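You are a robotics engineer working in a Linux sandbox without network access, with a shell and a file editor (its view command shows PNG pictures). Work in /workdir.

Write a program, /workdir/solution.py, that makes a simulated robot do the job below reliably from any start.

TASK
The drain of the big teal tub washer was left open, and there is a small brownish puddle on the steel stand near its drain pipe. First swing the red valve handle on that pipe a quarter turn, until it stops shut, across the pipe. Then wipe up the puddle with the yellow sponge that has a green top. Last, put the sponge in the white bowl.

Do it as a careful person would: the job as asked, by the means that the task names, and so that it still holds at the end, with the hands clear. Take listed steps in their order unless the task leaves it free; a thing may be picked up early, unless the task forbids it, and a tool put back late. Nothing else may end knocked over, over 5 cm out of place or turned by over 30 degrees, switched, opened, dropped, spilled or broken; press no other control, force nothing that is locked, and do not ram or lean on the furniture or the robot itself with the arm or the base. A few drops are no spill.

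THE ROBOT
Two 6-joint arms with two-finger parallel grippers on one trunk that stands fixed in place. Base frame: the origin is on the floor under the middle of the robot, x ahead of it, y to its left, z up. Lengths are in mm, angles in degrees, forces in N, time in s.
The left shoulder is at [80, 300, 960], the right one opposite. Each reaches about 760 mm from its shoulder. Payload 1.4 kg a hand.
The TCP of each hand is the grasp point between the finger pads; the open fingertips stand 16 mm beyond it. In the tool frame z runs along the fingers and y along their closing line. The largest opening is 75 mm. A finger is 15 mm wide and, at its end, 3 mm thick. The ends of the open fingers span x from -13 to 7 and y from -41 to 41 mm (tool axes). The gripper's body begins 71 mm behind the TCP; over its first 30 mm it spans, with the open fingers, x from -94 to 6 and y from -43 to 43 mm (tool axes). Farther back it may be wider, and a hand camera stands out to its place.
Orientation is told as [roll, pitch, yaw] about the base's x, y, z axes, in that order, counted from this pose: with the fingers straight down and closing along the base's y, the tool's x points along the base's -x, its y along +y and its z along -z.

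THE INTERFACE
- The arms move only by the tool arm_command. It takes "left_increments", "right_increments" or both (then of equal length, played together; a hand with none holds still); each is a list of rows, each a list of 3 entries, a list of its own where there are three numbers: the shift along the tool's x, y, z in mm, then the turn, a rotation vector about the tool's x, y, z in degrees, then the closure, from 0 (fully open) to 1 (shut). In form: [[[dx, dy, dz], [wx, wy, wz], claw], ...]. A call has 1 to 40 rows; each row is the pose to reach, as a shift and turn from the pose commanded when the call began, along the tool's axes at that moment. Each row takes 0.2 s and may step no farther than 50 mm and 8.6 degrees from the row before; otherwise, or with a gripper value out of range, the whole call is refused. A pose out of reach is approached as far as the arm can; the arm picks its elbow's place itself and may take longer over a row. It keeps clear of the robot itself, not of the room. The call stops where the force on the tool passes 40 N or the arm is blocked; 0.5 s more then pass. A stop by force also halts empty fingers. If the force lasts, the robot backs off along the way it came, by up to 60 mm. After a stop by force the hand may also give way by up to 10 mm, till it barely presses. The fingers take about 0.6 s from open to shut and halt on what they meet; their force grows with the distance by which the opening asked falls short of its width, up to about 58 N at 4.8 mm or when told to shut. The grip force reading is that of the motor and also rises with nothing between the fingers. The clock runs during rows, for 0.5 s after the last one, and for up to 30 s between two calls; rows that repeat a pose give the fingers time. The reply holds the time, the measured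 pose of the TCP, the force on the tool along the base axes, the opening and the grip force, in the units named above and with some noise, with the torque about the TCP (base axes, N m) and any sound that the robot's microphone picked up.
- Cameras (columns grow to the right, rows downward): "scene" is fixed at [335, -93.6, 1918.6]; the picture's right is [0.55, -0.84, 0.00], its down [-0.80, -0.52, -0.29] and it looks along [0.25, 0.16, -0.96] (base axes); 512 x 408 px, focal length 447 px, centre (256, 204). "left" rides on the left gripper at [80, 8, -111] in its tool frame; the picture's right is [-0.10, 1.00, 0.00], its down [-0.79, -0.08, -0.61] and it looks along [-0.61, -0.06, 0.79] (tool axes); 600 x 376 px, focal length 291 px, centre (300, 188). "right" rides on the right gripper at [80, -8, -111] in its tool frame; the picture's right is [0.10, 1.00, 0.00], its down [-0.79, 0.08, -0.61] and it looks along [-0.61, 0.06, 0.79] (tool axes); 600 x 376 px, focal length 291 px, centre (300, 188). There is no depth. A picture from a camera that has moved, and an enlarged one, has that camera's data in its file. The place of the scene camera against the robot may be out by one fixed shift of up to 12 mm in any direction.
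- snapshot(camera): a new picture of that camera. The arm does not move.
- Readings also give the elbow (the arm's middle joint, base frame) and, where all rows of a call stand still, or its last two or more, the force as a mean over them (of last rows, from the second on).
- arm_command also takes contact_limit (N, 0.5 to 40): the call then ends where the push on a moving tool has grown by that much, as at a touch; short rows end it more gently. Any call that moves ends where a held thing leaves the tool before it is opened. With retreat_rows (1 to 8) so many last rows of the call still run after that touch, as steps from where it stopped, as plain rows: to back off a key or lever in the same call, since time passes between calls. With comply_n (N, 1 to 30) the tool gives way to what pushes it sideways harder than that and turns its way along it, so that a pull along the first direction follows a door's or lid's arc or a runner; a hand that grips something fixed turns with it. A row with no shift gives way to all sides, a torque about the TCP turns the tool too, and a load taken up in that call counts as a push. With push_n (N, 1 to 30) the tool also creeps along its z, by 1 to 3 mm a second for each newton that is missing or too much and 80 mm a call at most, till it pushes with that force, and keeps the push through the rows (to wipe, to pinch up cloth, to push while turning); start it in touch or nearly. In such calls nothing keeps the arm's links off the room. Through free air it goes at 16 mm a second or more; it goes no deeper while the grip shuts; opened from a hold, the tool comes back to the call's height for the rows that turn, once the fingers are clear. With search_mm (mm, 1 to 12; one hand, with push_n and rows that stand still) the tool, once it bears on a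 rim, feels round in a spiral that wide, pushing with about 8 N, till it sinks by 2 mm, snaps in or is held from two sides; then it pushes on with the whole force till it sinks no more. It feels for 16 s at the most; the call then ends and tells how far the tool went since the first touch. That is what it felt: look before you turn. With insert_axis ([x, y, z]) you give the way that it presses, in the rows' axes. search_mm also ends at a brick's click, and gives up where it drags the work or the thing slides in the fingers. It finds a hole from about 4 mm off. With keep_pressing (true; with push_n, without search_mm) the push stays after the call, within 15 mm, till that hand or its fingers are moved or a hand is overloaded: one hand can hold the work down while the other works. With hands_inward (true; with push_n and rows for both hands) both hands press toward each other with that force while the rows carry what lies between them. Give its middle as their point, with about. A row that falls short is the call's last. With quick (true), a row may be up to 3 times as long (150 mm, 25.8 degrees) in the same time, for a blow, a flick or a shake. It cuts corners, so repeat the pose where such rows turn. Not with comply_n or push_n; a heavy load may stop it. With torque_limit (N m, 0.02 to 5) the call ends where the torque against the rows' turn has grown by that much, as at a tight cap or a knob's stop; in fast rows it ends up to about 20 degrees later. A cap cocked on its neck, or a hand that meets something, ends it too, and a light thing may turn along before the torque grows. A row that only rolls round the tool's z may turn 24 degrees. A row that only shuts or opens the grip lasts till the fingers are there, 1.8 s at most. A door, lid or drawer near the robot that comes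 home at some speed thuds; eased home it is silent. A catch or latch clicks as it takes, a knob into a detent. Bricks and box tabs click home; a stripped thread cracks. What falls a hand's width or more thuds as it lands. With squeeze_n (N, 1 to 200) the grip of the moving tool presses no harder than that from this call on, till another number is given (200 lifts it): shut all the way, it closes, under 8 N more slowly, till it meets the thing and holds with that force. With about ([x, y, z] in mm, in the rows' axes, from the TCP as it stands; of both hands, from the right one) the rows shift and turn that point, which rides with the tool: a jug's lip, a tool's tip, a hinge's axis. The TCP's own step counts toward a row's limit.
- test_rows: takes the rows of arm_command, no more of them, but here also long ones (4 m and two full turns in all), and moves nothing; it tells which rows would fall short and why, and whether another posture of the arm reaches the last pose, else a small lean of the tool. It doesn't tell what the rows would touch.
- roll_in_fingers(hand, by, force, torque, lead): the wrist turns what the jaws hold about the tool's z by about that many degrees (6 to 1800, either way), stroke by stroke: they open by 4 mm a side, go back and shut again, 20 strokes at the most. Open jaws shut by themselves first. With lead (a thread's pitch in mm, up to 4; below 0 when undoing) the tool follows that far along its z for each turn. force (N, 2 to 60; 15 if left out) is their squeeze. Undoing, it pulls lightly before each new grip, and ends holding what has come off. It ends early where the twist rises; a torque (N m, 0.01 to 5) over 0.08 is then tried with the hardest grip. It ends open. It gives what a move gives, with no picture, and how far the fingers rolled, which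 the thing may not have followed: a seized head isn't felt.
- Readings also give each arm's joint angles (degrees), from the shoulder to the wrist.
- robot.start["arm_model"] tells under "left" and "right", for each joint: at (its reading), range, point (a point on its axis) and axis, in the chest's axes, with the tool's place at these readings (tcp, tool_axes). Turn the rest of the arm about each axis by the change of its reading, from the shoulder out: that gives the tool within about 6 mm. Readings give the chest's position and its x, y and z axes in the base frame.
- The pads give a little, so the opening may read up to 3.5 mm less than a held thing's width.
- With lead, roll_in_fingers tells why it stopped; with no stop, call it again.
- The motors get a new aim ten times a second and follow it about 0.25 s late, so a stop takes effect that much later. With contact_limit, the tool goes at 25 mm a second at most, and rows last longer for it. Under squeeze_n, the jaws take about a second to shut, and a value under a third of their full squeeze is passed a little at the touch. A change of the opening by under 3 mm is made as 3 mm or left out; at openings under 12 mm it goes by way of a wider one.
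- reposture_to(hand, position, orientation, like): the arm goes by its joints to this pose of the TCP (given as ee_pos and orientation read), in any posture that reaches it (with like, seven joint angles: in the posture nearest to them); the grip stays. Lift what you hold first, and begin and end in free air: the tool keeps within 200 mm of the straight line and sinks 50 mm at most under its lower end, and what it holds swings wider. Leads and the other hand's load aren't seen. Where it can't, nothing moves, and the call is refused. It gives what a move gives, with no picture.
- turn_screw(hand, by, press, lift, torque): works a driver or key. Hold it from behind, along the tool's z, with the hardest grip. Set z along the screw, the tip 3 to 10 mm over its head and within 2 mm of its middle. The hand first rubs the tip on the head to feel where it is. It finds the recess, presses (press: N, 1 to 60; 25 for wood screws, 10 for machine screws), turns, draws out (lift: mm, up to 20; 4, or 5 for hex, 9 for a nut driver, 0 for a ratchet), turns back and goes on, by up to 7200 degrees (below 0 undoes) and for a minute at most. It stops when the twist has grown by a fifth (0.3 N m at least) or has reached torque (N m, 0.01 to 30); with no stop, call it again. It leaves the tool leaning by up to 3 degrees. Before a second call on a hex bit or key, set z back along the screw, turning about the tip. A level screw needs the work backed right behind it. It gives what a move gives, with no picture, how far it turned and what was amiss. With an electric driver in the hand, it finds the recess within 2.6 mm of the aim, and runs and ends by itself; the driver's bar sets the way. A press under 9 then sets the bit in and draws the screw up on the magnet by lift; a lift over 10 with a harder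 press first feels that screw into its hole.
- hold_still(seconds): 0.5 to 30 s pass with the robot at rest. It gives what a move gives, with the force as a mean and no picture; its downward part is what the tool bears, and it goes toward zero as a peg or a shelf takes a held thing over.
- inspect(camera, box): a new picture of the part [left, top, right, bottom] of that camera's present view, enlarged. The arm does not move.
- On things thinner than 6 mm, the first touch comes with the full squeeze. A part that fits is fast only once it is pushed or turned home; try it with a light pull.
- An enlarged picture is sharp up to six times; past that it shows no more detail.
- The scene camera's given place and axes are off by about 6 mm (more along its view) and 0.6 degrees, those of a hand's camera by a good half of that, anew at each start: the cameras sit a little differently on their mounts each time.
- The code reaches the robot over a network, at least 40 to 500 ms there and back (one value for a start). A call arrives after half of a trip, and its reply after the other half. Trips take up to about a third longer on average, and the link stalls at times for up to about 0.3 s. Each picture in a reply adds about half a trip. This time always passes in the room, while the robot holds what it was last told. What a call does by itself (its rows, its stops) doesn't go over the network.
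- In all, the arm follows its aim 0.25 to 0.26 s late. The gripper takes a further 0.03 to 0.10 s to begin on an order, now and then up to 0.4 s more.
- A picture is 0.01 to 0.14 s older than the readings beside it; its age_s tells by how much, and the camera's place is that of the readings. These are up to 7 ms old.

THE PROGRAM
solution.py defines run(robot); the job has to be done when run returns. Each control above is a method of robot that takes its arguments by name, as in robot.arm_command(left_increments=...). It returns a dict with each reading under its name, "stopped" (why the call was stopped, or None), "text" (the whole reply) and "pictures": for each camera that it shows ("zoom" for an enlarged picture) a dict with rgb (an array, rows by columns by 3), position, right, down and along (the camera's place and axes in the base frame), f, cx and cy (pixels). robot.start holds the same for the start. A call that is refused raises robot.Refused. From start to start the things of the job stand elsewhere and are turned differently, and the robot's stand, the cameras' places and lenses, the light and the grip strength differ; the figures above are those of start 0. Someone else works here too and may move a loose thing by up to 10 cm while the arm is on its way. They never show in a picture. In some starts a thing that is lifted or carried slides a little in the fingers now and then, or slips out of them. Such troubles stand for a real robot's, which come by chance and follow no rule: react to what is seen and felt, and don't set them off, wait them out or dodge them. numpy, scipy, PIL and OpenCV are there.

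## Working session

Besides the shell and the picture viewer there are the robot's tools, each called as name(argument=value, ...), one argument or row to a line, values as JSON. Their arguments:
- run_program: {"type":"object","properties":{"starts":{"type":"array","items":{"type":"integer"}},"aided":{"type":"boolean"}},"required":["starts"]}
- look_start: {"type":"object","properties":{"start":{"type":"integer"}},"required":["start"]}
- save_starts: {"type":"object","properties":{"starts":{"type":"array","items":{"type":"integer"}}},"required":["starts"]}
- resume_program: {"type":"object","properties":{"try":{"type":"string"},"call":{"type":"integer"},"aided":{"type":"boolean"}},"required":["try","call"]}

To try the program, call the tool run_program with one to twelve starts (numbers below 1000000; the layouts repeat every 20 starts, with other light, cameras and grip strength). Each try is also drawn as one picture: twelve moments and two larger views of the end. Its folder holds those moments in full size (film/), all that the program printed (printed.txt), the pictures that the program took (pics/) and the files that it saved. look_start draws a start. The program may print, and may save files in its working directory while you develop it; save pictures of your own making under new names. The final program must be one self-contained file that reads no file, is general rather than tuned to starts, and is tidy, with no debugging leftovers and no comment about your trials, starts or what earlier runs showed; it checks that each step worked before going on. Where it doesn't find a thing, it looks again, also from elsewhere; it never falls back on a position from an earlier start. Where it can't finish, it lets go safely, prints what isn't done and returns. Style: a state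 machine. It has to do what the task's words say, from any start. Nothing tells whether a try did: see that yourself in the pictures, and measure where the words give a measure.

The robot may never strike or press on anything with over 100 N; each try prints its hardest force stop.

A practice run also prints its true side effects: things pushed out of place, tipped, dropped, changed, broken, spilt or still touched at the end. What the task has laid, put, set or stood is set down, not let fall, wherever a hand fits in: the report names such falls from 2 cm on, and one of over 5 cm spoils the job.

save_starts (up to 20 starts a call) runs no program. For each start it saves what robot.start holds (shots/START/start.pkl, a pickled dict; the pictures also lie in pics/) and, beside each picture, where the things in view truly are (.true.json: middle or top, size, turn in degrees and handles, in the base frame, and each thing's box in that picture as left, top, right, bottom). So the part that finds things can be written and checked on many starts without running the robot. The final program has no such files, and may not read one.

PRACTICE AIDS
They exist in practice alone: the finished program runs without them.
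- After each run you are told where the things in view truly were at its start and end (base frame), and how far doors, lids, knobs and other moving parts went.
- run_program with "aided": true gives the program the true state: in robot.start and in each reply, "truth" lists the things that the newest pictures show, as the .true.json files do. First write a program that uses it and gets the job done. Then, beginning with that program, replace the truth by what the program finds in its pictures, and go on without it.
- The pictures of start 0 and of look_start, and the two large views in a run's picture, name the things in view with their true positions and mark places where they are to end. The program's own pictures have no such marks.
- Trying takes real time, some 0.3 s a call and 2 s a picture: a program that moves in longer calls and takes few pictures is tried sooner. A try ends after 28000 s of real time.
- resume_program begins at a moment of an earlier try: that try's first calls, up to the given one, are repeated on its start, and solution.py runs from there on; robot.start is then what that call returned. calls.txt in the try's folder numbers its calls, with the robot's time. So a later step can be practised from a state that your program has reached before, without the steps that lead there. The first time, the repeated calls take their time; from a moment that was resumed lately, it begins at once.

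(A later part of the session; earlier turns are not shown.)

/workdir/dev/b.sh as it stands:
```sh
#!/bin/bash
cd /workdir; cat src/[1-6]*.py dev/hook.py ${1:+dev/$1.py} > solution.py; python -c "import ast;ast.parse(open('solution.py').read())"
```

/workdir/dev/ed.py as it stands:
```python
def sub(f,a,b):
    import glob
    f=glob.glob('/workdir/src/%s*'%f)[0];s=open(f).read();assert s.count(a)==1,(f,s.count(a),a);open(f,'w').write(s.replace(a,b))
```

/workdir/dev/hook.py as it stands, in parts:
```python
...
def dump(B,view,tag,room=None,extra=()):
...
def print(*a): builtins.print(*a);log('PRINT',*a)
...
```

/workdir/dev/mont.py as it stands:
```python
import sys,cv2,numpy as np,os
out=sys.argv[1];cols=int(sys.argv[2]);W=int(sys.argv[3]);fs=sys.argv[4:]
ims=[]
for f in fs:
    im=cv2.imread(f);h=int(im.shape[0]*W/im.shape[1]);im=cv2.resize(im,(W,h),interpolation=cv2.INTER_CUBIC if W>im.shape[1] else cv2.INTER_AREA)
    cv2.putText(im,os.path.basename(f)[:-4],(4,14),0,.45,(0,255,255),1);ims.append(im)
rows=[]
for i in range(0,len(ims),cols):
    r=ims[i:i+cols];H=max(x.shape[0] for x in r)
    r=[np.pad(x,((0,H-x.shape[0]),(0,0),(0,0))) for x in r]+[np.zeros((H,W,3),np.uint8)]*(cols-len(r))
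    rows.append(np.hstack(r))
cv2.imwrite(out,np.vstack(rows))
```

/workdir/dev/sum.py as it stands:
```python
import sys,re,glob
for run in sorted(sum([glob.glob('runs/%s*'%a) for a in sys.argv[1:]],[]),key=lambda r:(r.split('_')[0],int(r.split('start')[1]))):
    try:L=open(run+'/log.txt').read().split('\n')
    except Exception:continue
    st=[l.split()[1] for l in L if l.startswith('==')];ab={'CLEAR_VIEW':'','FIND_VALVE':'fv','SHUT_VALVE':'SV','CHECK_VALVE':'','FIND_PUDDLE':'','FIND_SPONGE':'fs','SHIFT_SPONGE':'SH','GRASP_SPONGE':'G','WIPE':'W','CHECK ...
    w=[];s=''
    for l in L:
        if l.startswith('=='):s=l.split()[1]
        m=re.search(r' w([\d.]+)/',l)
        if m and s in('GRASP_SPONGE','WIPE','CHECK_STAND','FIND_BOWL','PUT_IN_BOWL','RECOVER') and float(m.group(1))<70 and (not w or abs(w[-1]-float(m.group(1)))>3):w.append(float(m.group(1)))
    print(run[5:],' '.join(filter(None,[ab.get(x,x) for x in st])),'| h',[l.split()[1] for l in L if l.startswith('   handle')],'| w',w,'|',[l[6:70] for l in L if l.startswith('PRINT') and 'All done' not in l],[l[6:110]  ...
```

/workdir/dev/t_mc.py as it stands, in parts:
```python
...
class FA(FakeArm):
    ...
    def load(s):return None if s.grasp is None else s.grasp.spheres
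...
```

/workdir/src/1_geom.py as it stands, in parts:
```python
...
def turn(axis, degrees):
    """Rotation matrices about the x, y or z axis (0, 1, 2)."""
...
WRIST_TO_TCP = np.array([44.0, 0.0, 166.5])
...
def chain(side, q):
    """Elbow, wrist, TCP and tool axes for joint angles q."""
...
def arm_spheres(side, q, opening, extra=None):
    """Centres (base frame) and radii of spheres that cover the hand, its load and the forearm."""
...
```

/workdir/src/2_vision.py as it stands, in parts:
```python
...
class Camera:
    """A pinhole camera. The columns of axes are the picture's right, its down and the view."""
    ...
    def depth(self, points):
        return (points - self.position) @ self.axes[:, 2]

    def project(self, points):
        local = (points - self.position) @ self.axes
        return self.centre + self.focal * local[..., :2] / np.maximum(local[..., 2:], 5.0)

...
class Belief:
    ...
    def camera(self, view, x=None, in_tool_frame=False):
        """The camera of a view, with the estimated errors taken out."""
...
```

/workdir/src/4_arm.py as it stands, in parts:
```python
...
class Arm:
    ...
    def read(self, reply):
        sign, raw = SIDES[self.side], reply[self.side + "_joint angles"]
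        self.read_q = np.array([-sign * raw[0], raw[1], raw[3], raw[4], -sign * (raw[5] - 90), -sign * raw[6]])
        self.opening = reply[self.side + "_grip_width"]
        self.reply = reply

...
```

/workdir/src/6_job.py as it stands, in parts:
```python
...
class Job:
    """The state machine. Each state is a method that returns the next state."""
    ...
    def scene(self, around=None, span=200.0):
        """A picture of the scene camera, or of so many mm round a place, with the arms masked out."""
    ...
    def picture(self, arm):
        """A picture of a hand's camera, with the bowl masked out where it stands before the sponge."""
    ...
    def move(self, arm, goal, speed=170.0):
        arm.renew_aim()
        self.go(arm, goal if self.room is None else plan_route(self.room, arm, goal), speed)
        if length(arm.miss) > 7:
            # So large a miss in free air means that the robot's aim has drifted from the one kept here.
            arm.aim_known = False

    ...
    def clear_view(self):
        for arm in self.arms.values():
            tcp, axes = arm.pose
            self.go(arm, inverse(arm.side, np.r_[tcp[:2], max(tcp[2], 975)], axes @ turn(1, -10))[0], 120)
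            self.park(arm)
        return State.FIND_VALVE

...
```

```bash
cd /workdir && dev/b.sh
```

```text
(no output)
```

run_program(
  starts=[1110,1211,1312,1413,1514,1615,1716,1817,1918,2019],
)

```text
start 1110: the program ran to its end; ended at 177 s after 97 calls; force stops 0; side effects: none; picture: runs/028_start1110/film.png
truly, at the start (base frame, mm): washer drain valve middle [623.0, -130.0, 919.0], turned to 90.0 degrees (shut 0.0, open 90.0); sponge middle [648.0, 167.0, 878.0]; enamel bowl middle [655.0, 406.0, 890.0], turned -29.0 degrees; steel beaker middle [540.0, 550.0, 912.0], turned -180.0 degrees; blue flannel middle [583.0, -622.0, 865.0], its own corners [[483.0, -518.0, 865.0], [477.0, -715.0, 865.0], [676.0, -722.0, 865.0], [681.0, -525.0, 865.0]], 100% lying open; steriliser door middle [784.0, 295.0, 987.0], turned to 0.0 degrees (shut 0.0, open 105.0); steel beaker middle [540.0, 680.0, 912.0], turned -90.0 degrees; washing tablet middle [780.0, 100.0, 869.0], turned -90.0 degrees
truly, at the end (base frame, mm): washer drain valve middle [610.0, -143.0, 919.0], turned to -0.0 degrees (shut 0.0, open 90.0); sponge middle [652.0, 406.0, 894.0]; enamel bowl middle [655.0, 406.0, 890.0], turned -29.0 degrees; steel beaker middle [540.0, 550.0, 912.0], turned -180.0 degrees; steel beaker middle [540.0, 680.0, 912.0], turned -90.0 degrees; blue flannel middle [583.0, -622.0, 865.0], its own corners [[483.0, -518.0, 865.0], [477.0, -715.0, 865.0], [676.0, -722.0, 865.0], [681.0, -525.0, 865.0]], 100% lying open
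truly, parts that move: washer drain valve turns from 0 (shut) to 90 (open) degrees: 90 at the start, -0 to 90 on the way, -0 at the end; steriliser door turns from 0 (shut) to 105 (open) degrees: 0 at the start, 0 to 0 on the way, 0 at the end; washer lid turns from 0 (shut) to 92 (open) degrees: -0 at the start, -0 to -0 on the way, -0 at the end; washer crank turns from 0 (shut) to 360 (open) degrees: 0 at the start, 0 to 0 on the way, 0 at the end; steriliser key slides from 0 (shut) to 3 (open) mm: -0 at the start, -0 to -0 on the way, -0 at the end; backflush valve turns from 0 (shut) to 90 (open) degrees: -0 at the start, -0 to -0 on the way, -0 at the end; filter pump slides from 0 (shut) to 60 (open) mm: -0 at the start, -0 to -0 on the way, -0 at the end
All done.

start 1211: the program ran to its end; ended at 239 s after 126 calls; force stops 0; side effects: none; picture: runs/028_start1211/film.png
truly, at the start (base frame, mm): washer drain valve middle [673.0, -130.0, 919.0], turned to 90.0 degrees (shut 0.0, open 90.0); sponge middle [711.0, 119.0, 878.0]; enamel bowl middle [646.0, 357.0, 890.0], turned 104.0 degrees; steel beaker middle [590.0, 550.0, 912.0], turned -180.0 degrees; blue flannel middle [633.0, -622.0, 865.0], its own corners [[533.0, -518.0, 865.0], [527.0, -715.0, 865.0], [726.0, -722.0, 865.0], [731.0, -525.0, 865.0]], 100% lying open; steriliser door middle [834.0, 295.0, 987.0], turned to 0.0 degrees (shut 0.0, open 105.0)
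truly, at the end (base frame, mm): washer drain valve middle [660.0, -143.0, 919.0], turned to -0.0 degrees (shut 0.0, open 90.0); sponge middle [644.0, 359.0, 895.0]; enamel bowl middle [647.0, 357.0, 890.0], turned 104.0 degrees
truly, parts that move: washer drain valve turns from 0 (shut) to 90 (open) degrees: 90 at the start, -0 to 90 on the way, -0 at the end; steriliser door turns from 0 (shut) to 105 (open) degrees: 0 at the start, 0 to 0 on the way, 0 at the end; washer lid turns from 0 (shut) to 92 (open) degrees: -0 at the start, -0 to -0 on the way, -0 at the end; washer crank turns from 0 (shut) to 360 (open) degrees: 0 at the start, 0 to 0 on the way, 0 at the end; steriliser key slides from 0 (shut) to 3 (open) mm: -0 at the start, -0 to -0 on the way, -0 at the end; backflush valve turns from 0 (shut) to 90 (open) degrees: -0 at the start, -0 to -0 on the way, -0 at the end; filter pump slides from 0 (shut) to 60 (open) mm: -0 at the start, -0 to -0 on the way, -0 at the end
All done.

start 1312: the program ran to its end; ended at 162 s after 94 calls; force stops 0; side effects: none; picture: runs/028_start1312/film.png
truly, at the start (base frame, mm): washer drain valve middle [532.0, 349.0, 919.0], turned to 90.0 degrees (shut 0.0, open 90.0); sponge middle [330.0, 522.0, 878.0]; enamel bowl middle [203.0, 641.0, 890.0], turned -174.0 degrees; steel beaker middle [-7.0, 771.0, 912.0], turned -135.0 degrees; steriliser door middle [346.0, 763.0, 987.0], turned to 0.0 degrees (shut 0.0, open 105.0); washing tablet middle [481.0, 622.0, 869.0], turned -45.0 degrees; steriliser key middle [424.0, 764.0, 1134.0], slid to -0.0 (shut 0.0, open 3.0); washing tablet middle [523.0, 665.0, 869.0], turned -45.0 degrees; steel beaker middle [-99.0, 863.0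, 912.0], turned -45.0 degrees
truly, at the end (base frame, mm): washer drain valve middle [532.0, 330.0, 919.0], turned to -0.0 degrees (shut 0.0, open 90.0); sponge middle [224.0, 689.0, 894.0]; enamel bowl middle [224.0, 693.0, 890.0], turned -175.0 degrees
truly, parts that move: washer drain valve turns from 0 (shut) to 90 (open) degrees: 90 at the start, -0 to 90 on the way, -0 at the end; steriliser door turns from 0 (shut) to 105 (open) degrees: 0 at the start, 0 to 0 on the way, 0 at the end; steriliser key slides from 0 (shut) to 3 (open) mm: -0 at the start, -0 to -0 on the way, -0 at the end; washer lid turns from 0 (shut) to 92 (open) degrees: -0 at the start, -0 to -0 on the way, -0 at the end; washer crank turns from 0 (shut) to 360 (open) degrees: 0 at the start, 0 to 0 on the way, 0 at the end; backflush valve turns from 0 (shut) to 90 (open) degrees: -0 at the start, -0 to -0 on the way, -0 at the end; filter pump slides from 0 (shut) to 60 (open) mm: -0 at the start, -0 to -0 on the way, -0 at the end
All done.

start 1413: the program ran to its end; ended at 190 s after 98 calls; force stops 0; side effects: none; picture: runs/028_start1413/film.png
truly, at the start (base frame, mm): washer drain valve middle [673.0, -180.0, 919.0], turned to 90.0 degrees (shut 0.0, open 90.0); sponge middle [539.0, 128.0, 878.0]; enamel bowl middle [723.0, 270.0, 890.0], turned -35.0 degrees; steel beaker middle [590.0, 500.0, 912.0], turned -180.0 degrees; steel beaker middle [590.0, 630.0, 912.0], turned -90.0 degrees; blue flannel middle [633.0, -672.0, 865.0], its own corners [[533.0, -568.0, 865.0], [527.0, -765.0, 865.0], [726.0, -772.0, 865.0], [731.0, -575.0, 865.0]], 100% lying open
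truly, at the end (base frame, mm): washer drain valve middle [660.0, -193.0, 919.0], turned to -0.0 degrees (shut 0.0, open 90.0); sponge middle [723.0, 268.0, 894.0]; enamel bowl middle [723.0, 270.0, 890.0], turned -36.0 degrees; steel beaker middle [590.0, 500.0, 912.0], turned -180.0 degrees; steel beaker middle [590.0, 630.0, 912.0], turned -90.0 degrees; blue flannel middle [633.0, -672.0, 865.0], its own corners [[533.0, -568.0, 865.0], [527.0, -765.0, 865.0], [726.0, -772.0, 865.0], [731.0, -575.0, 865.0]], 100% lying open
truly, parts that move: washer drain valve turns from 0 (shut) to 90 (open) degrees: 90 at the start, -0 to 90 on the way, -0 at the end; steriliser door turns from 0 (shut) to 105 (open) degrees: 0 at the start, 0 to 0 on the way, 0 at the end; washer lid turns from 0 (shut) to 92 (open) degrees: -0 at the start, -0 to -0 on the way, -0 at the end; washer crank turns from 0 (shut) to 360 (open) degrees: 0 at the start, 0 to 0 on the way, 0 at the end; steriliser key slides from 0 (shut) to 3 (open) mm: -0 at the start, -0 to -0 on the way, -0 at the end; backflush valve turns from 0 (shut) to 90 (open) degrees: -0 at the start, -0 to -0 on the way, -0 at the end; filter pump slides from 0 (shut) to 60 (open) mm: -0 at the start, -0 to -0 on the way, -0 at the end
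All done.

start 1514: the program ran to its end; ended at 180 s after 118 calls; force stops 0; side effects: none; picture: runs/028_start1514/film.png
truly, at the start (base frame, mm): washer drain valve middle [673.0, -230.0, 919.0], turned to 90.0 degrees (shut 0.0, open 90.0); sponge middle [625.0, 97.0, 878.0]; enamel bowl middle [660.0, 270.0, 890.0], turned -156.0 degrees; steel beaker middle [590.0, 450.0, 912.0], turned -180.0 degrees; steel beaker middle [590.0, 580.0, 912.0], turned -90.0 degrees
truly, at the end (base frame, mm): washer drain valve middle [660.0, -243.0, 919.0], turned to -0.0 degrees (shut 0.0, open 90.0); sponge middle [659.0, 270.0, 895.0]; enamel bowl middle [662.0, 270.0, 890.0], turned -156.0 degrees; steel beaker middle [590.0, 450.0, 912.0], turned -180.0 degrees; steel beaker middle [590.0, 580.0, 912.0], turned -90.0 degrees
truly, parts that move: washer drain valve turns from 0 (shut) to 90 (open) degrees: 90 at the start, -0 to 90 on the way, -0 at the end; washer lid turns from 0 (shut) to 92 (open) degrees: -0 at the start, -0 to -0 on the way, -0 at the end; steriliser door turns from 0 (shut) to 105 (open) degrees: 0 at the start, 0 to 0 on the way, 0 at the end; steriliser key slides from 0 (shut) to 3 (open) mm: -0 at the start, -0 to -0 on the way, -0 at the end; backflush valve turns from 0 (shut) to 90 (open) degrees: -0 at the start, -0 to -0 on the way, -0 at the end; filter pump slides from 0 (shut) to 60 (open) mm: -0 at the start, -0 to -0 on the way, -0 at the end
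All done.

start 1615: the program ran to its end; ended at 160 s after 100 calls; force stops 0; side effects: none; picture: runs/028_start1615/film.png
truly, at the start (base frame, mm): washer drain valve middle [673.0, -80.0, 919.0], turned to 90.0 degrees (shut 0.0, open 90.0); sponge middle [564.0, 238.0, 878.0]; enamel bowl middle [730.0, 355.0, 890.0], turned -145.0 degrees; steel beaker middle [590.0, 600.0, 912.0], turned -180.0 degrees; blue flannel middle [633.0, -572.0, 865.0], its own corners [[533.0, -468.0, 865.0], [527.0, -665.0, 865.0], [726.0, -672.0, 865.0], [731.0, -475.0, 865.0]], 100% lying open
truly, at the end (base frame, mm): washer drain valve middle [660.0, -93.0, 919.0], turned to -0.0 degrees (shut 0.0, open 90.0); sponge middle [732.0, 353.0, 895.0]; enamel bowl middle [730.0, 355.0, 890.0], turned -145.0 degrees; steel beaker middle [590.0, 600.0, 912.0], turned -180.0 degrees; blue flannel middle [633.0, -572.0, 865.0], its own corners [[533.0, -468.0, 865.0], [527.0, -665.0, 865.0], [726.0, -672.0, 865.0], [731.0, -475.0, 865.0]], 100% lying open; steel beaker middle [590.0, 730.0, 912.0], turned -90.0 degrees
truly, parts that move: washer drain valve turns from 0 (shut) to 90 (open) degrees: 90 at the start, -0 to 90 on the way, -0 at the end; steriliser door turns from 0 (shut) to 105 (open) degrees: 0 at the start, 0 to 0 on the way, 0 at the end; washer lid turns from 0 (shut) to 92 (open) degrees: -0 at the start, -0 to -0 on the way, -0 at the end; washer crank turns from 0 (shut) to 360 (open) degrees: 0 at the start, 0 to 0 on the way, 0 at the end; steriliser key slides from 0 (shut) to 3 (open) mm: -0 at the start, -0 to -0 on the way, -0 at the end; backflush valve turns from 0 (shut) to 90 (open) degrees: -0 at the start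, -0 to -0 on the way, -0 at the end; filter pump slides from 0 (shut) to 60 (open) mm: -0 at the start, -0 to -0 on the way, -0 at the end
All done.

start 1716: the program ran to its end; ended at 156 s after 99 calls; force stops 0; side effects: none; picture: runs/028_start1716/film.png
truly, at the start (base frame, mm): washer drain valve middle [623.0, -130.0, 919.0], turned to 90.0 degrees (shut 0.0, open 90.0); sponge middle [527.0, 245.0, 878.0]; enamel bowl middle [646.0, 396.0, 890.0], turned 104.0 degrees; steel beaker middle [540.0, 550.0, 912.0], turned -180.0 degrees; blue flannel middle [583.0, -622.0, 865.0], its own corners [[483.0, -518.0, 865.0], [477.0, -715.0, 865.0], [676.0, -722.0, 865.0], [681.0, -525.0, 865.0]], 100% lying open; steriliser door middle [784.0, 295.0, 987.0], turned to 0.0 degrees (shut 0.0, open 105.0); steel beaker middle [540.0, 680.0, 912.0], turned -90.0 degrees; washing tablet middle [780.0, 100.0, 869.0], turned -90.0 degrees
truly, at the end (base frame, mm): washer drain valve middle [610.0, -143.0, 919.0], turned to -0.0 degrees (shut 0.0, open 90.0); sponge middle [645.0, 394.0, 894.0]; enamel bowl middle [647.0, 396.0, 890.0], turned 103.0 degrees; steel beaker middle [540.0, 550.0, 912.0], turned -180.0 degrees; steel beaker middle [540.0, 680.0, 912.0], turned -90.0 degrees; blue flannel middle [583.0, -622.0, 865.0], its own corners [[483.0, -518.0, 865.0], [477.0, -715.0, 865.0], [676.0, -722.0, 865.0], [681.0, -525.0, 865.0]], 100% lying open
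truly, parts that move: washer drain valve turns from 0 (shut) to 90 (open) degrees: 90 at the start, -0 to 90 on the way, -0 at the end; steriliser door turns from 0 (shut) to 105 (open) degrees: 0 at the start, 0 to 0 on the way, 0 at the end; washer lid turns from 0 (shut) to 92 (open) degrees: -0 at the start, -0 to -0 on the way, -0 at the end; washer crank turns from 0 (shut) to 360 (open) degrees: 0 at the start, 0 to 0 on the way, 0 at the end; steriliser key slides from 0 (shut) to 3 (open) mm: -0 at the start, -0 to -0 on the way, -0 at the end; backflush valve turns from 0 (shut) to 90 (open) degrees: -0 at the start, -0 to -0 on the way, -0 at the end; filter pump slides from 0 (shut) to 60 (open) mm: -0 at the start, -0 to -0 on the way, -0 at the end
All done.

start 1817: the program ran to its end; ended at 167 s after 103 calls; force stops 0; side effects: none; picture: runs/028_start1817/film.png
truly, at the start (base frame, mm): washer drain valve middle [723.0, -180.0, 919.0], turned to 90.0 degrees (shut 0.0, open 90.0); sponge middle [730.0, 104.0, 878.0]; enamel bowl middle [622.0, 243.0, 890.0], turned 161.0 degrees; steel beaker middle [640.0, 500.0, 912.0], turned -180.0 degrees; steel beaker middle [640.0, 630.0, 912.0], turned -90.0 degrees
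truly, at the end (base frame, mm): washer drain valve middle [710.0, -193.0, 919.0], turned to -0.0 degrees (shut 0.0, open 90.0); sponge middle [617.0, 244.0, 897.0]; enamel bowl middle [622.0, 243.0, 890.0], turned 161.0 degrees
truly, parts that move: washer drain valve turns from 0 (shut) to 90 (open) degrees: 90 at the start, -0 to 90 on the way, -0 at the end; washer lid turns from 0 (shut) to 92 (open) degrees: -0 at the start, -0 to -0 on the way, -0 at the end; washer crank turns from 0 (shut) to 360 (open) degrees: 0 at the start, 0 to 0 on the way, 0 at the end; steriliser door turns from 0 (shut) to 105 (open) degrees: 0 at the start, 0 to 0 on the way, 0 at the end; backflush valve turns from 0 (shut) to 90 (open) degrees: -0 at the start, -0 to -0 on the way, -0 at the end; filter pump slides from 0 (shut) to 60 (open) mm: -0 at the start, -0 to -0 on the way, -0 at the end
All done.

start 1918: the program ran to its end; ended at 152 s after 99 calls; force stops 0; side effects: none; picture: runs/028_start1918/film.png
truly, at the start (base frame, mm): washer drain valve middle [623.0, -130.0, 919.0], turned to 90.0 degrees (shut 0.0, open 90.0); sponge middle [698.0, 227.0, 878.0]; enamel bowl middle [516.0, 334.0, 890.0], turned 157.0 degrees; steel beaker middle [540.0, 550.0, 912.0], turned -180.0 degrees; blue flannel middle [583.0, -622.0, 865.0], its own corners [[483.0, -518.0, 865.0], [477.0, -715.0, 865.0], [676.0, -722.0, 865.0], [681.0, -525.0, 865.0]], 100% lying open; steel beaker middle [540.0, 680.0, 912.0], turned -90.0 degrees
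truly, at the end (base frame, mm): washer drain valve middle [610.0, -143.0, 919.0], turned to -0.0 degrees (shut 0.0, open 90.0); sponge middle [515.0, 334.0, 895.0]; enamel bowl middle [519.0, 334.0, 890.0], turned 157.0 degrees; steel beaker middle [540.0, 550.0, 912.0], turned -180.0 degrees; steel beaker middle [540.0, 680.0, 912.0], turned -90.0 degrees; blue flannel middle [583.0, -622.0, 865.0], its own corners [[483.0, -518.0, 865.0], [477.0, -715.0, 865.0], [676.0, -722.0, 865.0], [681.0, -525.0, 865.0]], 100% lying open
truly, parts that move: washer drain valve turns from 0 (shut) to 90 (open) degrees: 90 at the start, -0 to 90 on the way, -0 at the end; washer lid turns from 0 (shut) to 92 (open) degrees: -0 at the start, -0 to -0 on the way, -0 at the end; washer crank turns from 0 (shut) to 360 (open) degrees: 0 at the start, 0 to 0 on the way, 0 at the end; steriliser door turns from 0 (shut) to 105 (open) degrees: 0 at the start, 0 to 0 on the way, 0 at the end; steriliser key slides from 0 (shut) to 3 (open) mm: -0 at the start, -0 to -0 on the way, -0 at the end; backflush valve turns from 0 (shut) to 90 (open) degrees: -0 at the start, -0 to -0 on the way, -0 at the end; filter pump slides from 0 (shut) to 60 (open) mm: -0 at the start, -0 to -0 on the way, -0 at the end
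All done.

start 2019: the program ran to its end; ended at 168 s after 96 calls; force stops 0; side effects: none; picture: runs/028_start2019/film.png
truly, at the start (base frame, mm): washer drain valve middle [623.0, -280.0, 919.0], turned to 90.0 degrees (shut 0.0, open 90.0); sponge middle [576.0, 66.0, 878.0]; enamel bowl middle [697.0, 221.0, 890.0], turned 174.0 degrees; steel beaker middle [540.0, 400.0, 912.0], turned -180.0 degrees; steel beaker middle [540.0, 530.0, 912.0], turned -90.0 degrees; steriliser door middle [784.0, 145.0, 987.0], turned to 0.0 degrees (shut 0.0, open 105.0)
truly, at the end (base frame, mm): washer drain valve middle [610.0, -293.0, 919.0], turned to -0.0 degrees (shut 0.0, open 90.0); sponge middle [697.0, 219.0, 895.0]; enamel bowl middle [697.0, 221.0, 890.0], turned 175.0 degrees; steel beaker middle [540.0, 400.0, 912.0], turned -180.0 degrees; steel beaker middle [540.0, 530.0, 912.0], turned -90.0 degrees
truly, parts that move: washer drain valve turns from 0 (shut) to 90 (open) degrees: 90 at the start, -0 to 90 on the way, -0 at the end; steriliser door turns from 0 (shut) to 105 (open) degrees: 0 at the start, 0 to 0 on the way, 0 at the end; washer lid turns from 0 (shut) to 92 (open) degrees: -0 at the start, -0 to -0 on the way, -0 at the end; washer crank turns from 0 (shut) to 360 (open) degrees: 0 at the start, 0 to 0 on the way, 0 at the end; steriliser key slides from 0 (shut) to 3 (open) mm: -0 at the start, -0 to -0 on the way, -0 at the end; backflush valve turns from 0 (shut) to 90 (open) degrees: -0 at the start, -0 to -0 on the way, -0 at the end; filter pump slides from 0 (shut) to 60 (open) mm: -0 at the start, -0 to -0 on the way, -0 at the end
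All done.
```

```bash
cd /workdir && python dev/sum.py 028; grep -v '   pic' runs/028_start1312/log.txt | grep -n 'bowl\|==\|!!' | cut -c1-150
```

```text
028_start1110 fv SV fs G W P cb | h ['-90.0'] | w [35.7] | [] []
028_start1211 fv SV fs SH fs G W P cb | h ['-90.5'] | w [36.0] | [] []
028_start1312 fv SV fs G W P cb | h ['-89.4'] | w [36.2] | [] []
028_start1413 fv SV fs G W P cb | h ['-89.6'] | w [38.9] | [] []
028_start1514 fv SV fs SH fs G W P cb | h ['-90.0'] | w [39.5] | [] []
028_start1615 fv SV fs G W P cb | h ['-90.1'] | w [35.9] | [] []
028_start1716 fv SV fs G W P cb | h ['-89.7'] | w [35.5] | [] []
028_start1817 fv SV fs G W P cb | h ['-90.6'] | w [35.5] | [] []
028_start1918 fv SV fs G W P cb | h ['-91.2'] | w [36.7] | [] []
028_start2019 fv SV fs G W P cb | h ['-89.3'] | w [38.1] | [] []
1:== CLEAR_VIEW t 0.0
6:== FIND_VALVE t 10.7
15:   bowl 5 [226.3 676.7 917.6] asked [229.7 674.9 917.6] (0.67, array([177.4, 172.4, 165.6], dtype=float32), np.float32(166.80971), np.float64(1.0))
28:== SHUT_VALVE t 32.9
50:== CHECK_VALVE t 72.8
55:== FIND_PUDDLE t 77.2
60:== FIND_SPONGE t 80.4
61:   bowl 15 [236.  683.1 917.3] asked [240.2 683.5 917.3] (0.66, array([175.9, 170.8, 164.3], dtype=float32), np.float32(166.39166), np.float64(1.0)
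77:== GRASP_SPONGE t 91.9
87:== WIPE t 109.2
96:== CHECK_STAND t 136.0
99:== FIND_BOWL t 138.2
101:   bowl 25 [238.5 688.9 920.5] asked [241.9 687.9 920.5] (0.36, array([174.7, 170.1, 164.5], dtype=float32), np.float32(161.41193), np.float64(1.0
102:== PUT_IN_BOWL t 140.8
106:   bowl 26 [235.9 697.5 920.5] asked [238.5 688.9 920.5] (0.57, array([141.4, 140.6, 136.6], dtype=float32), np.float32(97.2563), np.float64(0.29)
107:   bowl 27 [237.3 688.7 920.5] asked [238.5 688.9 920.5] (0.8, array([146.4, 141.4, 134.7], dtype=float32), np.float32(145.48315), np.float64(0.53
111:== CHECK_BOWL t 156.0
113:   bowl 29 [238.3 688.9 920.5] asked [241.9 679.9 920.5] (0.57, array([125.6, 120.3, 110.8], dtype=float32), np.float32(158.06639), np.float64(1.0
```

View /workdir/runs/028_start1312/film.png

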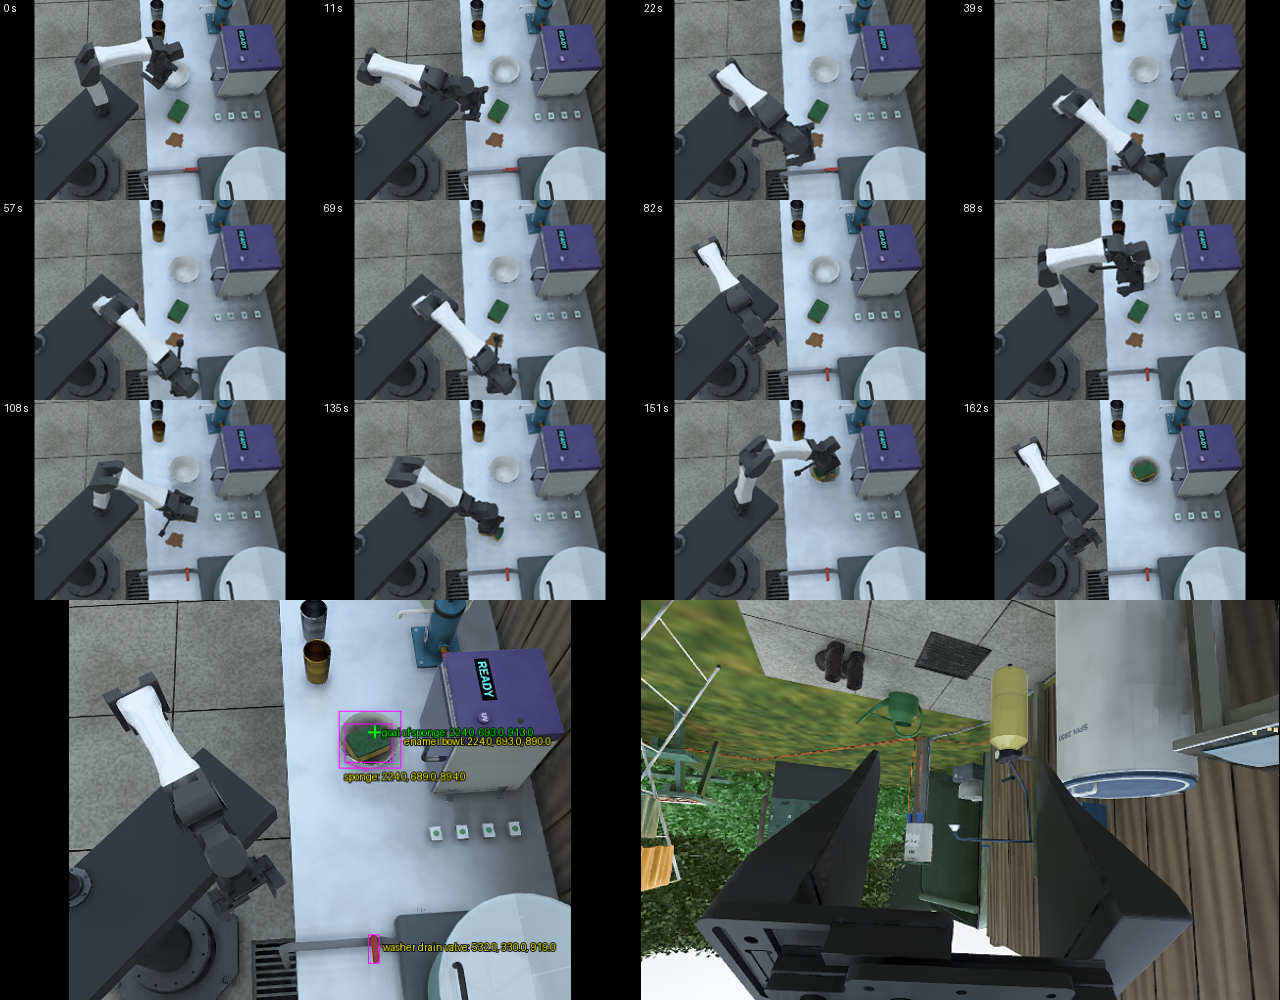

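```bash
cd /workdir && head -16 runs/028_start1312/log.txt | cut -c1-170; ls -d runs/*start12 runs/*start32 runs/*start6 2>/dev/null; python - <<'E'
import pickle
for s in (12,6):
    d=pickle.load(open(f'shots/{s}/start.pkl','rb'));print(s,d['left_ee_pos'],d['left_orientation'],d['right_ee_pos'])
E
ls runs/028_start1312/film runs/028_start1312/pics | head -40; head -8 runs/028_start1312/calls.txt; python dev/mont.py /tmp/m.png 2 700 runs/028_start1312/d25* runs/028_start1312/d26* runs/028_start1312/d15* runs/028_start1312/d05*
```

```text
== CLEAR_VIEW t 0.0
   l t2 [160.6 541.7 991.2] h3 t9 miss [0.7 0.5 2.8] F [2. 2. 1.] w75.1/0 
   l t5 [ 309.8  416.7 1029.3] h25 t46 miss [-0.5 -0.   3.4] F [2. 2. 4.] w75.1/0 
   r t8 [ 398.4 -303.6  978.4] h-1 t10 miss [ 1.1 -0.5  3.4] F [-3.  1. -4.] w75.1/0 
   r t11 [ 310.2 -416.2 1029.7] h-24 t46 miss [-0.2  0.5  3.8] F [ 4. -0.  4.] w75.1/0 
== FIND_VALVE t 10.7
   pic 1 find_valve_scene
   pic 2 find_valve_scene
   obs 2 red True [0.2 0. ] [524.4 322.9  44.9] top 861.6
   l t15 [ 307.7  184.4 1028.7] h-25 t46 miss [-2.7  1.2  2.8] F [1. 0. 0.] w75.1/0 
   pic 3 find_valve_scene
   pic 4 find_valve_scene
   obs 4 green True [0.4 0.5] [330.6 509.2 101.5] top 861.6
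   obs 4 green False [10.5  5.9] [332.1 501.2 101.7] top 861.6
   obs 4 green False [10.7  5.3] [332.1 501.2 101.7] top 861.6
   obs 4 green True [0.4 0.1] [328.1 507.9 101.8] top 862.3
runs/012_start6
runs/013_start12
runs/018_start12
runs/018_start6
runs/020_start6
runs/021_start12
12 [159.5, 540.8, 990.8] [0.4, 0.4, 0.3] [397.7, -300.5, 884.7]
6 [159.7, 541.1, 886.2] [0.4, 0.3, 0.1] [394.8, -300.3, 885.0]
runs/028_start1312/film:
00_0s.png
01_11s.png
02_22s.png
03_39s.png
04_57s.png
05_69s.png
06_82s.png
07_88s.png
08_108s.png
09_135s.png
10_151s.png
11_162s.png

runs/028_start1312/pics:
000_left.json
000_left.png
000_right.json
000_right.png
000_scene.json
000_scene.png
009_scene.json
009_scene.png
010_zoom.json
010_zoom.png
012_scene.json
012_scene.png
013_zoom.json
013_zoom.png
014_zoom.json
014_zoom.png
015_zoom.json
015_zoom.png
019_left.json
019_left.png
023_left.json
023_left.png
027_left.json
027_left.png
032_left.json
1 0.9 s reposture_to
2 2.3 s arm_command
3 5.2 s arm_command
4 6.2 s reposture_to
5 8.1 s arm_command
6 10.7 s arm_command
7 10.9 s snapshot
8 11.3 s inspect
```

View /tmp/m.png

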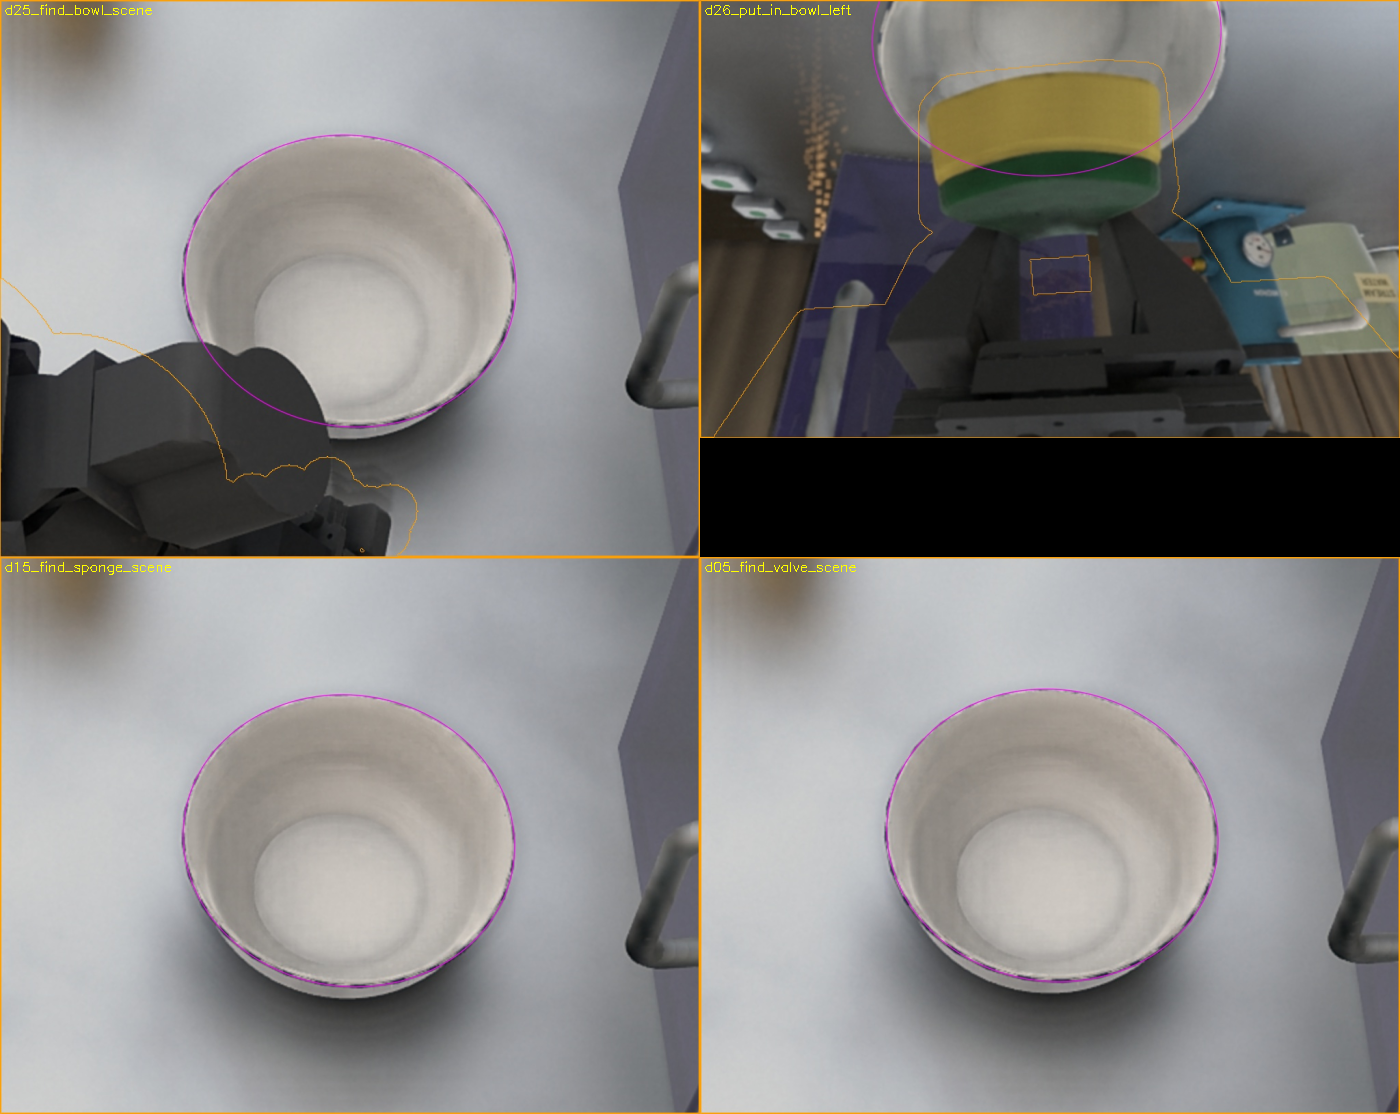

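```bash
cd /workdir && cat > dev/e18.py <<'E'

def run(robot):
    J=Job(robot);J.clear_view();J.overview=None;J.scene()
    L,R=J.arms['left'],J.arms['right'];out=[]
    J.move(R,np.r_[70,-20,110,0,0,0.],200)
    for q in ([0,0,100,40,0,0],[-30,10,90,60,0,0],[0,10,80,0,0,0],[20,0,100,40,40,0]):
        J.move(L,np.array(q,float),200)
        e,w,t,a=chain('left',L.q)
        v=J.scene(w+(t-w)*0.3,420);v2=R.picture()
        out.append((L.q.copy(),v.camera.__dict__,np.uint8(np.clip(v.rgb,0,255)),v2.camera.__dict__,np.uint8(np.clip(v2.rgb,0,255))))
    pickle.dump(out,open('wr.pkl','wb'))
E
dev/b.sh e18; python - <<'E'
exec(open('/workdir/dev/lay.py').read().split("if __name__")[0])
for q in ([0,0,100,40,0,0],[-30,10,90,60,0,0],[0,10,80,0,0,0],[20,0,100,40,40,0]):print(chain('left',q)[:3])
e,w,t,a=chain('right',[70,-20,110,0,0,0.]);print(w,t,a)
E
```

```text
(array([  80.,  300., 1224.]), array([ 332.,  300., 1241.]), array([ 453.,  300., 1028.]))
(array([ 117.,  267., 1220.]), array([ 335.,  141., 1237.]), array([370., 121., 995.]))
(array([ 126.,  300., 1220.]), array([ 371.,  300., 1280.]), array([ 611.,  300., 1236.]))
(array([  79.,  307., 1224.]), array([ 315.,  393., 1241.]), array([ 442.,  325., 1058.]))
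[ 120. -136. 1268.] [ 202.   90. 1224.] [[ 0. -1.  0.]
 [ 0.  0.  1.]
 [-1.  0.  0.]]
```

```bash
cd /workdir && sed -i 's/np.r_\[70,-20,110,0,0,0.\]/np.r_[62,-40,110,57,0,0.]/' dev/e18.py && dev/b.sh e18; python - <<'E'
exec(open('/workdir/dev/lay.py').read().split("if __name__")[0])
e,w,t,a=chain('right',[62,-40,110,57,0,0.]);print(e,w,t)
E
```

```text
[ -10. -432. 1162.] [  88. -247. 1302.] [ 166. -101. 1123.]
```

run_program(
  starts=[3],
  aided=true,
)

```text
start 3: the program ran to its end; ended at 31 s after 24 calls; force stops 0; side effects: sponge was laid on the spill, not wiped over it; picture: runs/029_start3/film.png
truly, at the start (base frame, mm): washer drain valve middle [723.0, -180.0, 919.0], turned to 90.0 degrees (shut 0.0, open 90.0); sponge middle [628.0, 84.0, 878.0]; enamel bowl middle [810.0, 204.0, 890.0], turned -89.0 degrees; steel beaker middle [640.0, 500.0, 912.0], turned -180.0 degrees; steel beaker middle [640.0, 630.0, 912.0], turned -90.0 degrees
truly, at the end (base frame, mm): washer drain valve middle [723.0, -180.0, 919.0], turned to 90.0 degrees (shut 0.0, open 90.0); sponge middle [628.0, 84.0, 878.0]; enamel bowl middle [810.0, 204.0, 890.0], turned -89.0 degrees; steel beaker middle [640.0, 500.0, 912.0], turned -180.0 degrees; steel beaker middle [640.0, 630.0, 912.0], turned -90.0 degrees
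truly, parts that move: washer drain valve turns from 0 (shut) to 90 (open) degrees: 90 at the start, 90 to 90 on the way, 90 at the end; steriliser door turns from 0 (shut) to 105 (open) degrees: 0 at the start, 0 to 0 on the way, 0 at the end; steriliser key slides from 0 (shut) to 3 (open) mm: -0 at the start, -0 to -0 on the way, -0 at the end
```

```bash
cd /workdir && cat > dev/t_wr.py <<'E'
exec(open('/workdir/dev/lay.py').read().split("if __name__")[0])
D=pickle.load(open('runs/029_start3/wr.pkl','rb'));fs=[]
for n,(q,c1,i1,c2,i2) in enumerate(D):
    for k,(c,im) in enumerate(((c1,i1),(c2,i2))):
        cam=Camera(c['position'],c['axes'],c['focal'],c['centre']);S=2
        o=cv2.resize(im[:,:,::-1],None,fx=S,fy=S,interpolation=cv2.INTER_CUBIC);m=np.zeros(o.shape[:2],np.uint8)
        C,r=arm_spheres('left',q,75)
        for p,rr,r0 in zip(cam.project(C),r*cam.focal/cam.depth(C),r):
            if r0>20:cv2.circle(o,(int(p[0]*S),int(p[1]*S)),int(rr*S),(0,200,255),1)
            else:cv2.circle(o,(int(p[0]*S),int(p[1]*S)),1,(0,0,255),1)
        if k:
            p=cam.project(chain('left',q)[1]+[60,0,-50])*S;x=int(np.clip(p[0]-300,0,600));y=int(np.clip(p[1]-240,0,752-480));o=o[y:y+480,x:x+600][::-1,::-1]
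        f='/tmp/w%d%d.jpg'%(n,k);cv2.imwrite(f,o);fs.append(f)
import subprocess;subprocess.run(['python','dev/mont.py','/tmp/m.png','4','450']+fs)
E
python dev/t_wr.py
```

```text
(no output)
```

View /tmp/m.png

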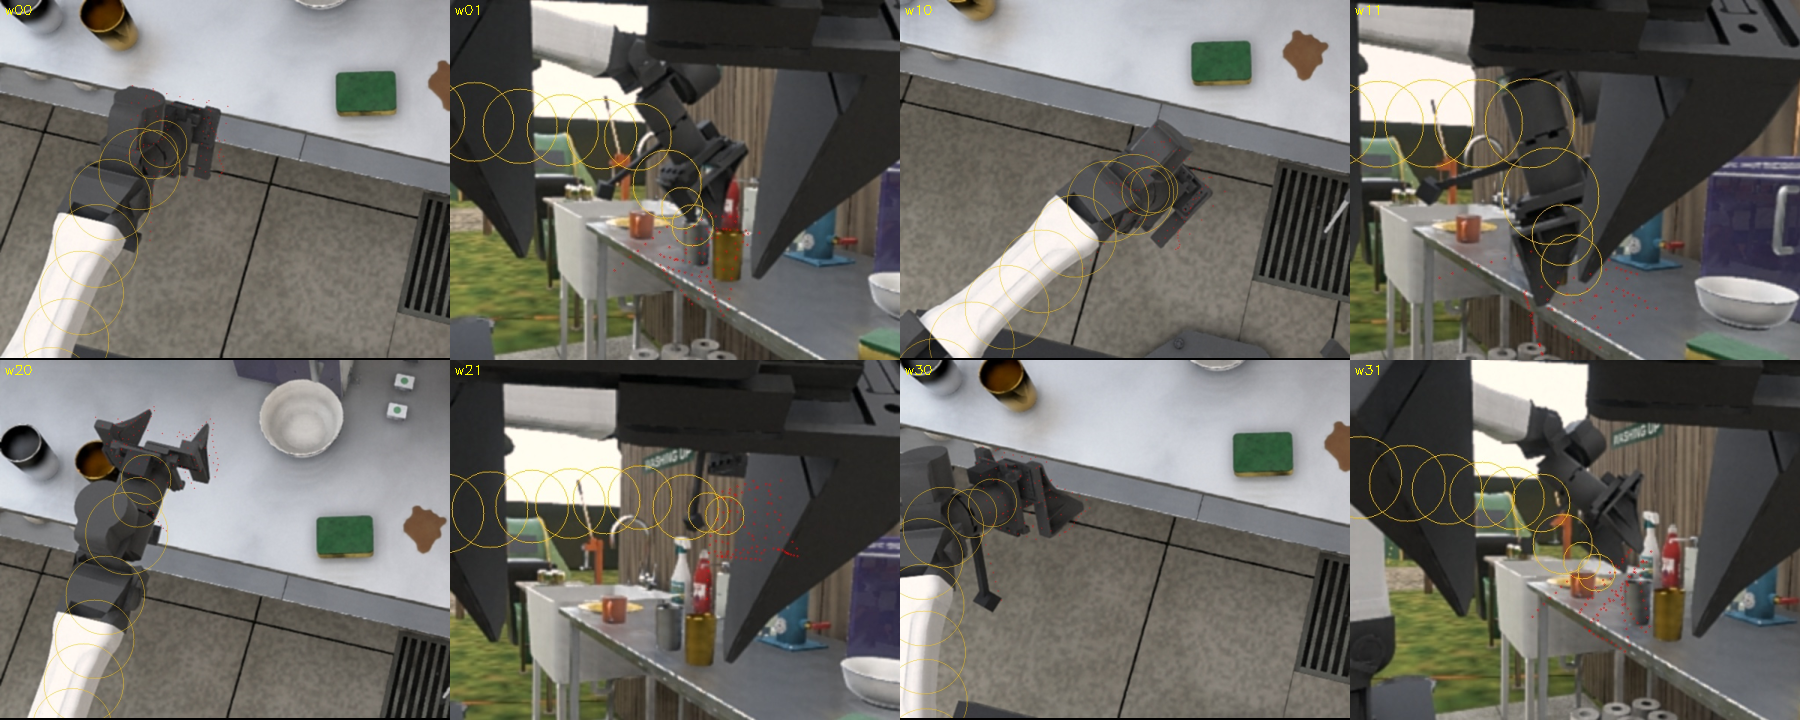

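```bash
cd /workdir && python - <<'E'
import sys;sys.path.insert(0,'dev')
from ed import sub
sub(1,'''    """Centres (base frame) and radii of spheres that cover the hand, its load and the forearm."""''','''    """Centres (base frame) and radii of spheres that cover the hand, its load, the wrist's motor and the forearm."""''')
sub(1,'''    return np.concatenate([hand, forearm], -2), np.r_[spheres[:, 3], np.full(6, 45.0)]''',
'''    motor = wrist + turn(2, q[..., 0]) @ turn(1, q[..., 1:4].sum(-1)) @ WRIST_MOTOR
    return np.concatenate([hand, motor[..., None, :], forearm], -2), np.r_[spheres[:, 3], np.full(7, 45.0)]''')
sub(1,"WRIST_TO_TCP = np.array([44.0, 0.0, 166.5])","WRIST_MOTOR, WRIST_TO_TCP = np.array([-56.0, 0.0, 62.0]), np.array([44.0, 0.0, 166.5])")
E
sed -i "s/    for k,(c,im) in enumerate(((c1,i1),(c2,i2))):/    for k,(c,im) in enumerate(((c1,i1),)):/" dev/t_wr.py; python dev/t_wr.py; python dev/t_plan.py | sed 's/ [0-9.]*s//g' > /tmp/p2.txt; diff /tmp/p1.txt /tmp/p2.txt; cat dev/t_swing.py | head -30
```

```text
import glob,json,time
for f in sorted(glob.glob('src/[1-4]*.py')):exec(open(f).read())
np.set_printoptions(suppress=True,linewidth=220,precision=1)
FORK=np.array([-1,0,1.])
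def plan(room,side,first):
    s=np.linspace(0,1,12);angle=first+s*(-112-first)
    h0,h1,t0,dt,ahead=[v[:,None] for v in grid(np.arange(-40,31,10),np.arange(-70,11,10),np.arange(20,70,4),[-12,-6,0],[0,12])]
    H=h0+s*(h1-h0);T=t0+s*dt;lead=np.radians(H-(first-ahead+s*(-98-first+ahead)))
    roll=np.degrees(np.arctan2(np.sin(lead),np.cos(lead)*np.cos(np.radians(T))))
    R=attitude(room.heading+H,T,roll);Q,sp=inverse(side,room.world(29*way(angle)+HANDLE_HEIGHT*UP)-R@FORK,R)
    cost=(T.mean(1)+.2*abs(roll).mean(1)+.2*ahead[:,0]+.1*abs(roll[:,0]))
    ok=np.nonzero(sp.min(1)>7)[0]
    for n,i in enumerate(ok[np.argsort(cost[ok])]):
        g=room.gaps(side,Q[i],18,skip=('handle',)).min(1);g0=room.gaps(side,Q[i,0],36,skip=('handle',)).min()
        if min(g.min(),g0)>1:return len(ok),n,h0[i],h1[i],t0[i],dt[i],ahead[i],roll[i,[0,-1]],g.min().round(),g0.round()
    return len(ok)
for piv,hd in [((610,-280),0),((610,-80),0),((660,-180),0),((710,-280),0),((710,-180),0),((710,-80),0),((722,-78),0),((735,-70),0),((445,-559),-45),((559,375),45),((523,339),45)]:
    B=Belief();B.restart('valve',[*piv,hd]);room=Room(B,hd);side=min(SIDES,key=lambda s:length((B.place('valve')-arm_root(s))[:2]))
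    t=time.time();print(piv,side,plan(room,side,0),round(time.time()-t,2));print('     ',plan(room,side,-80))
```

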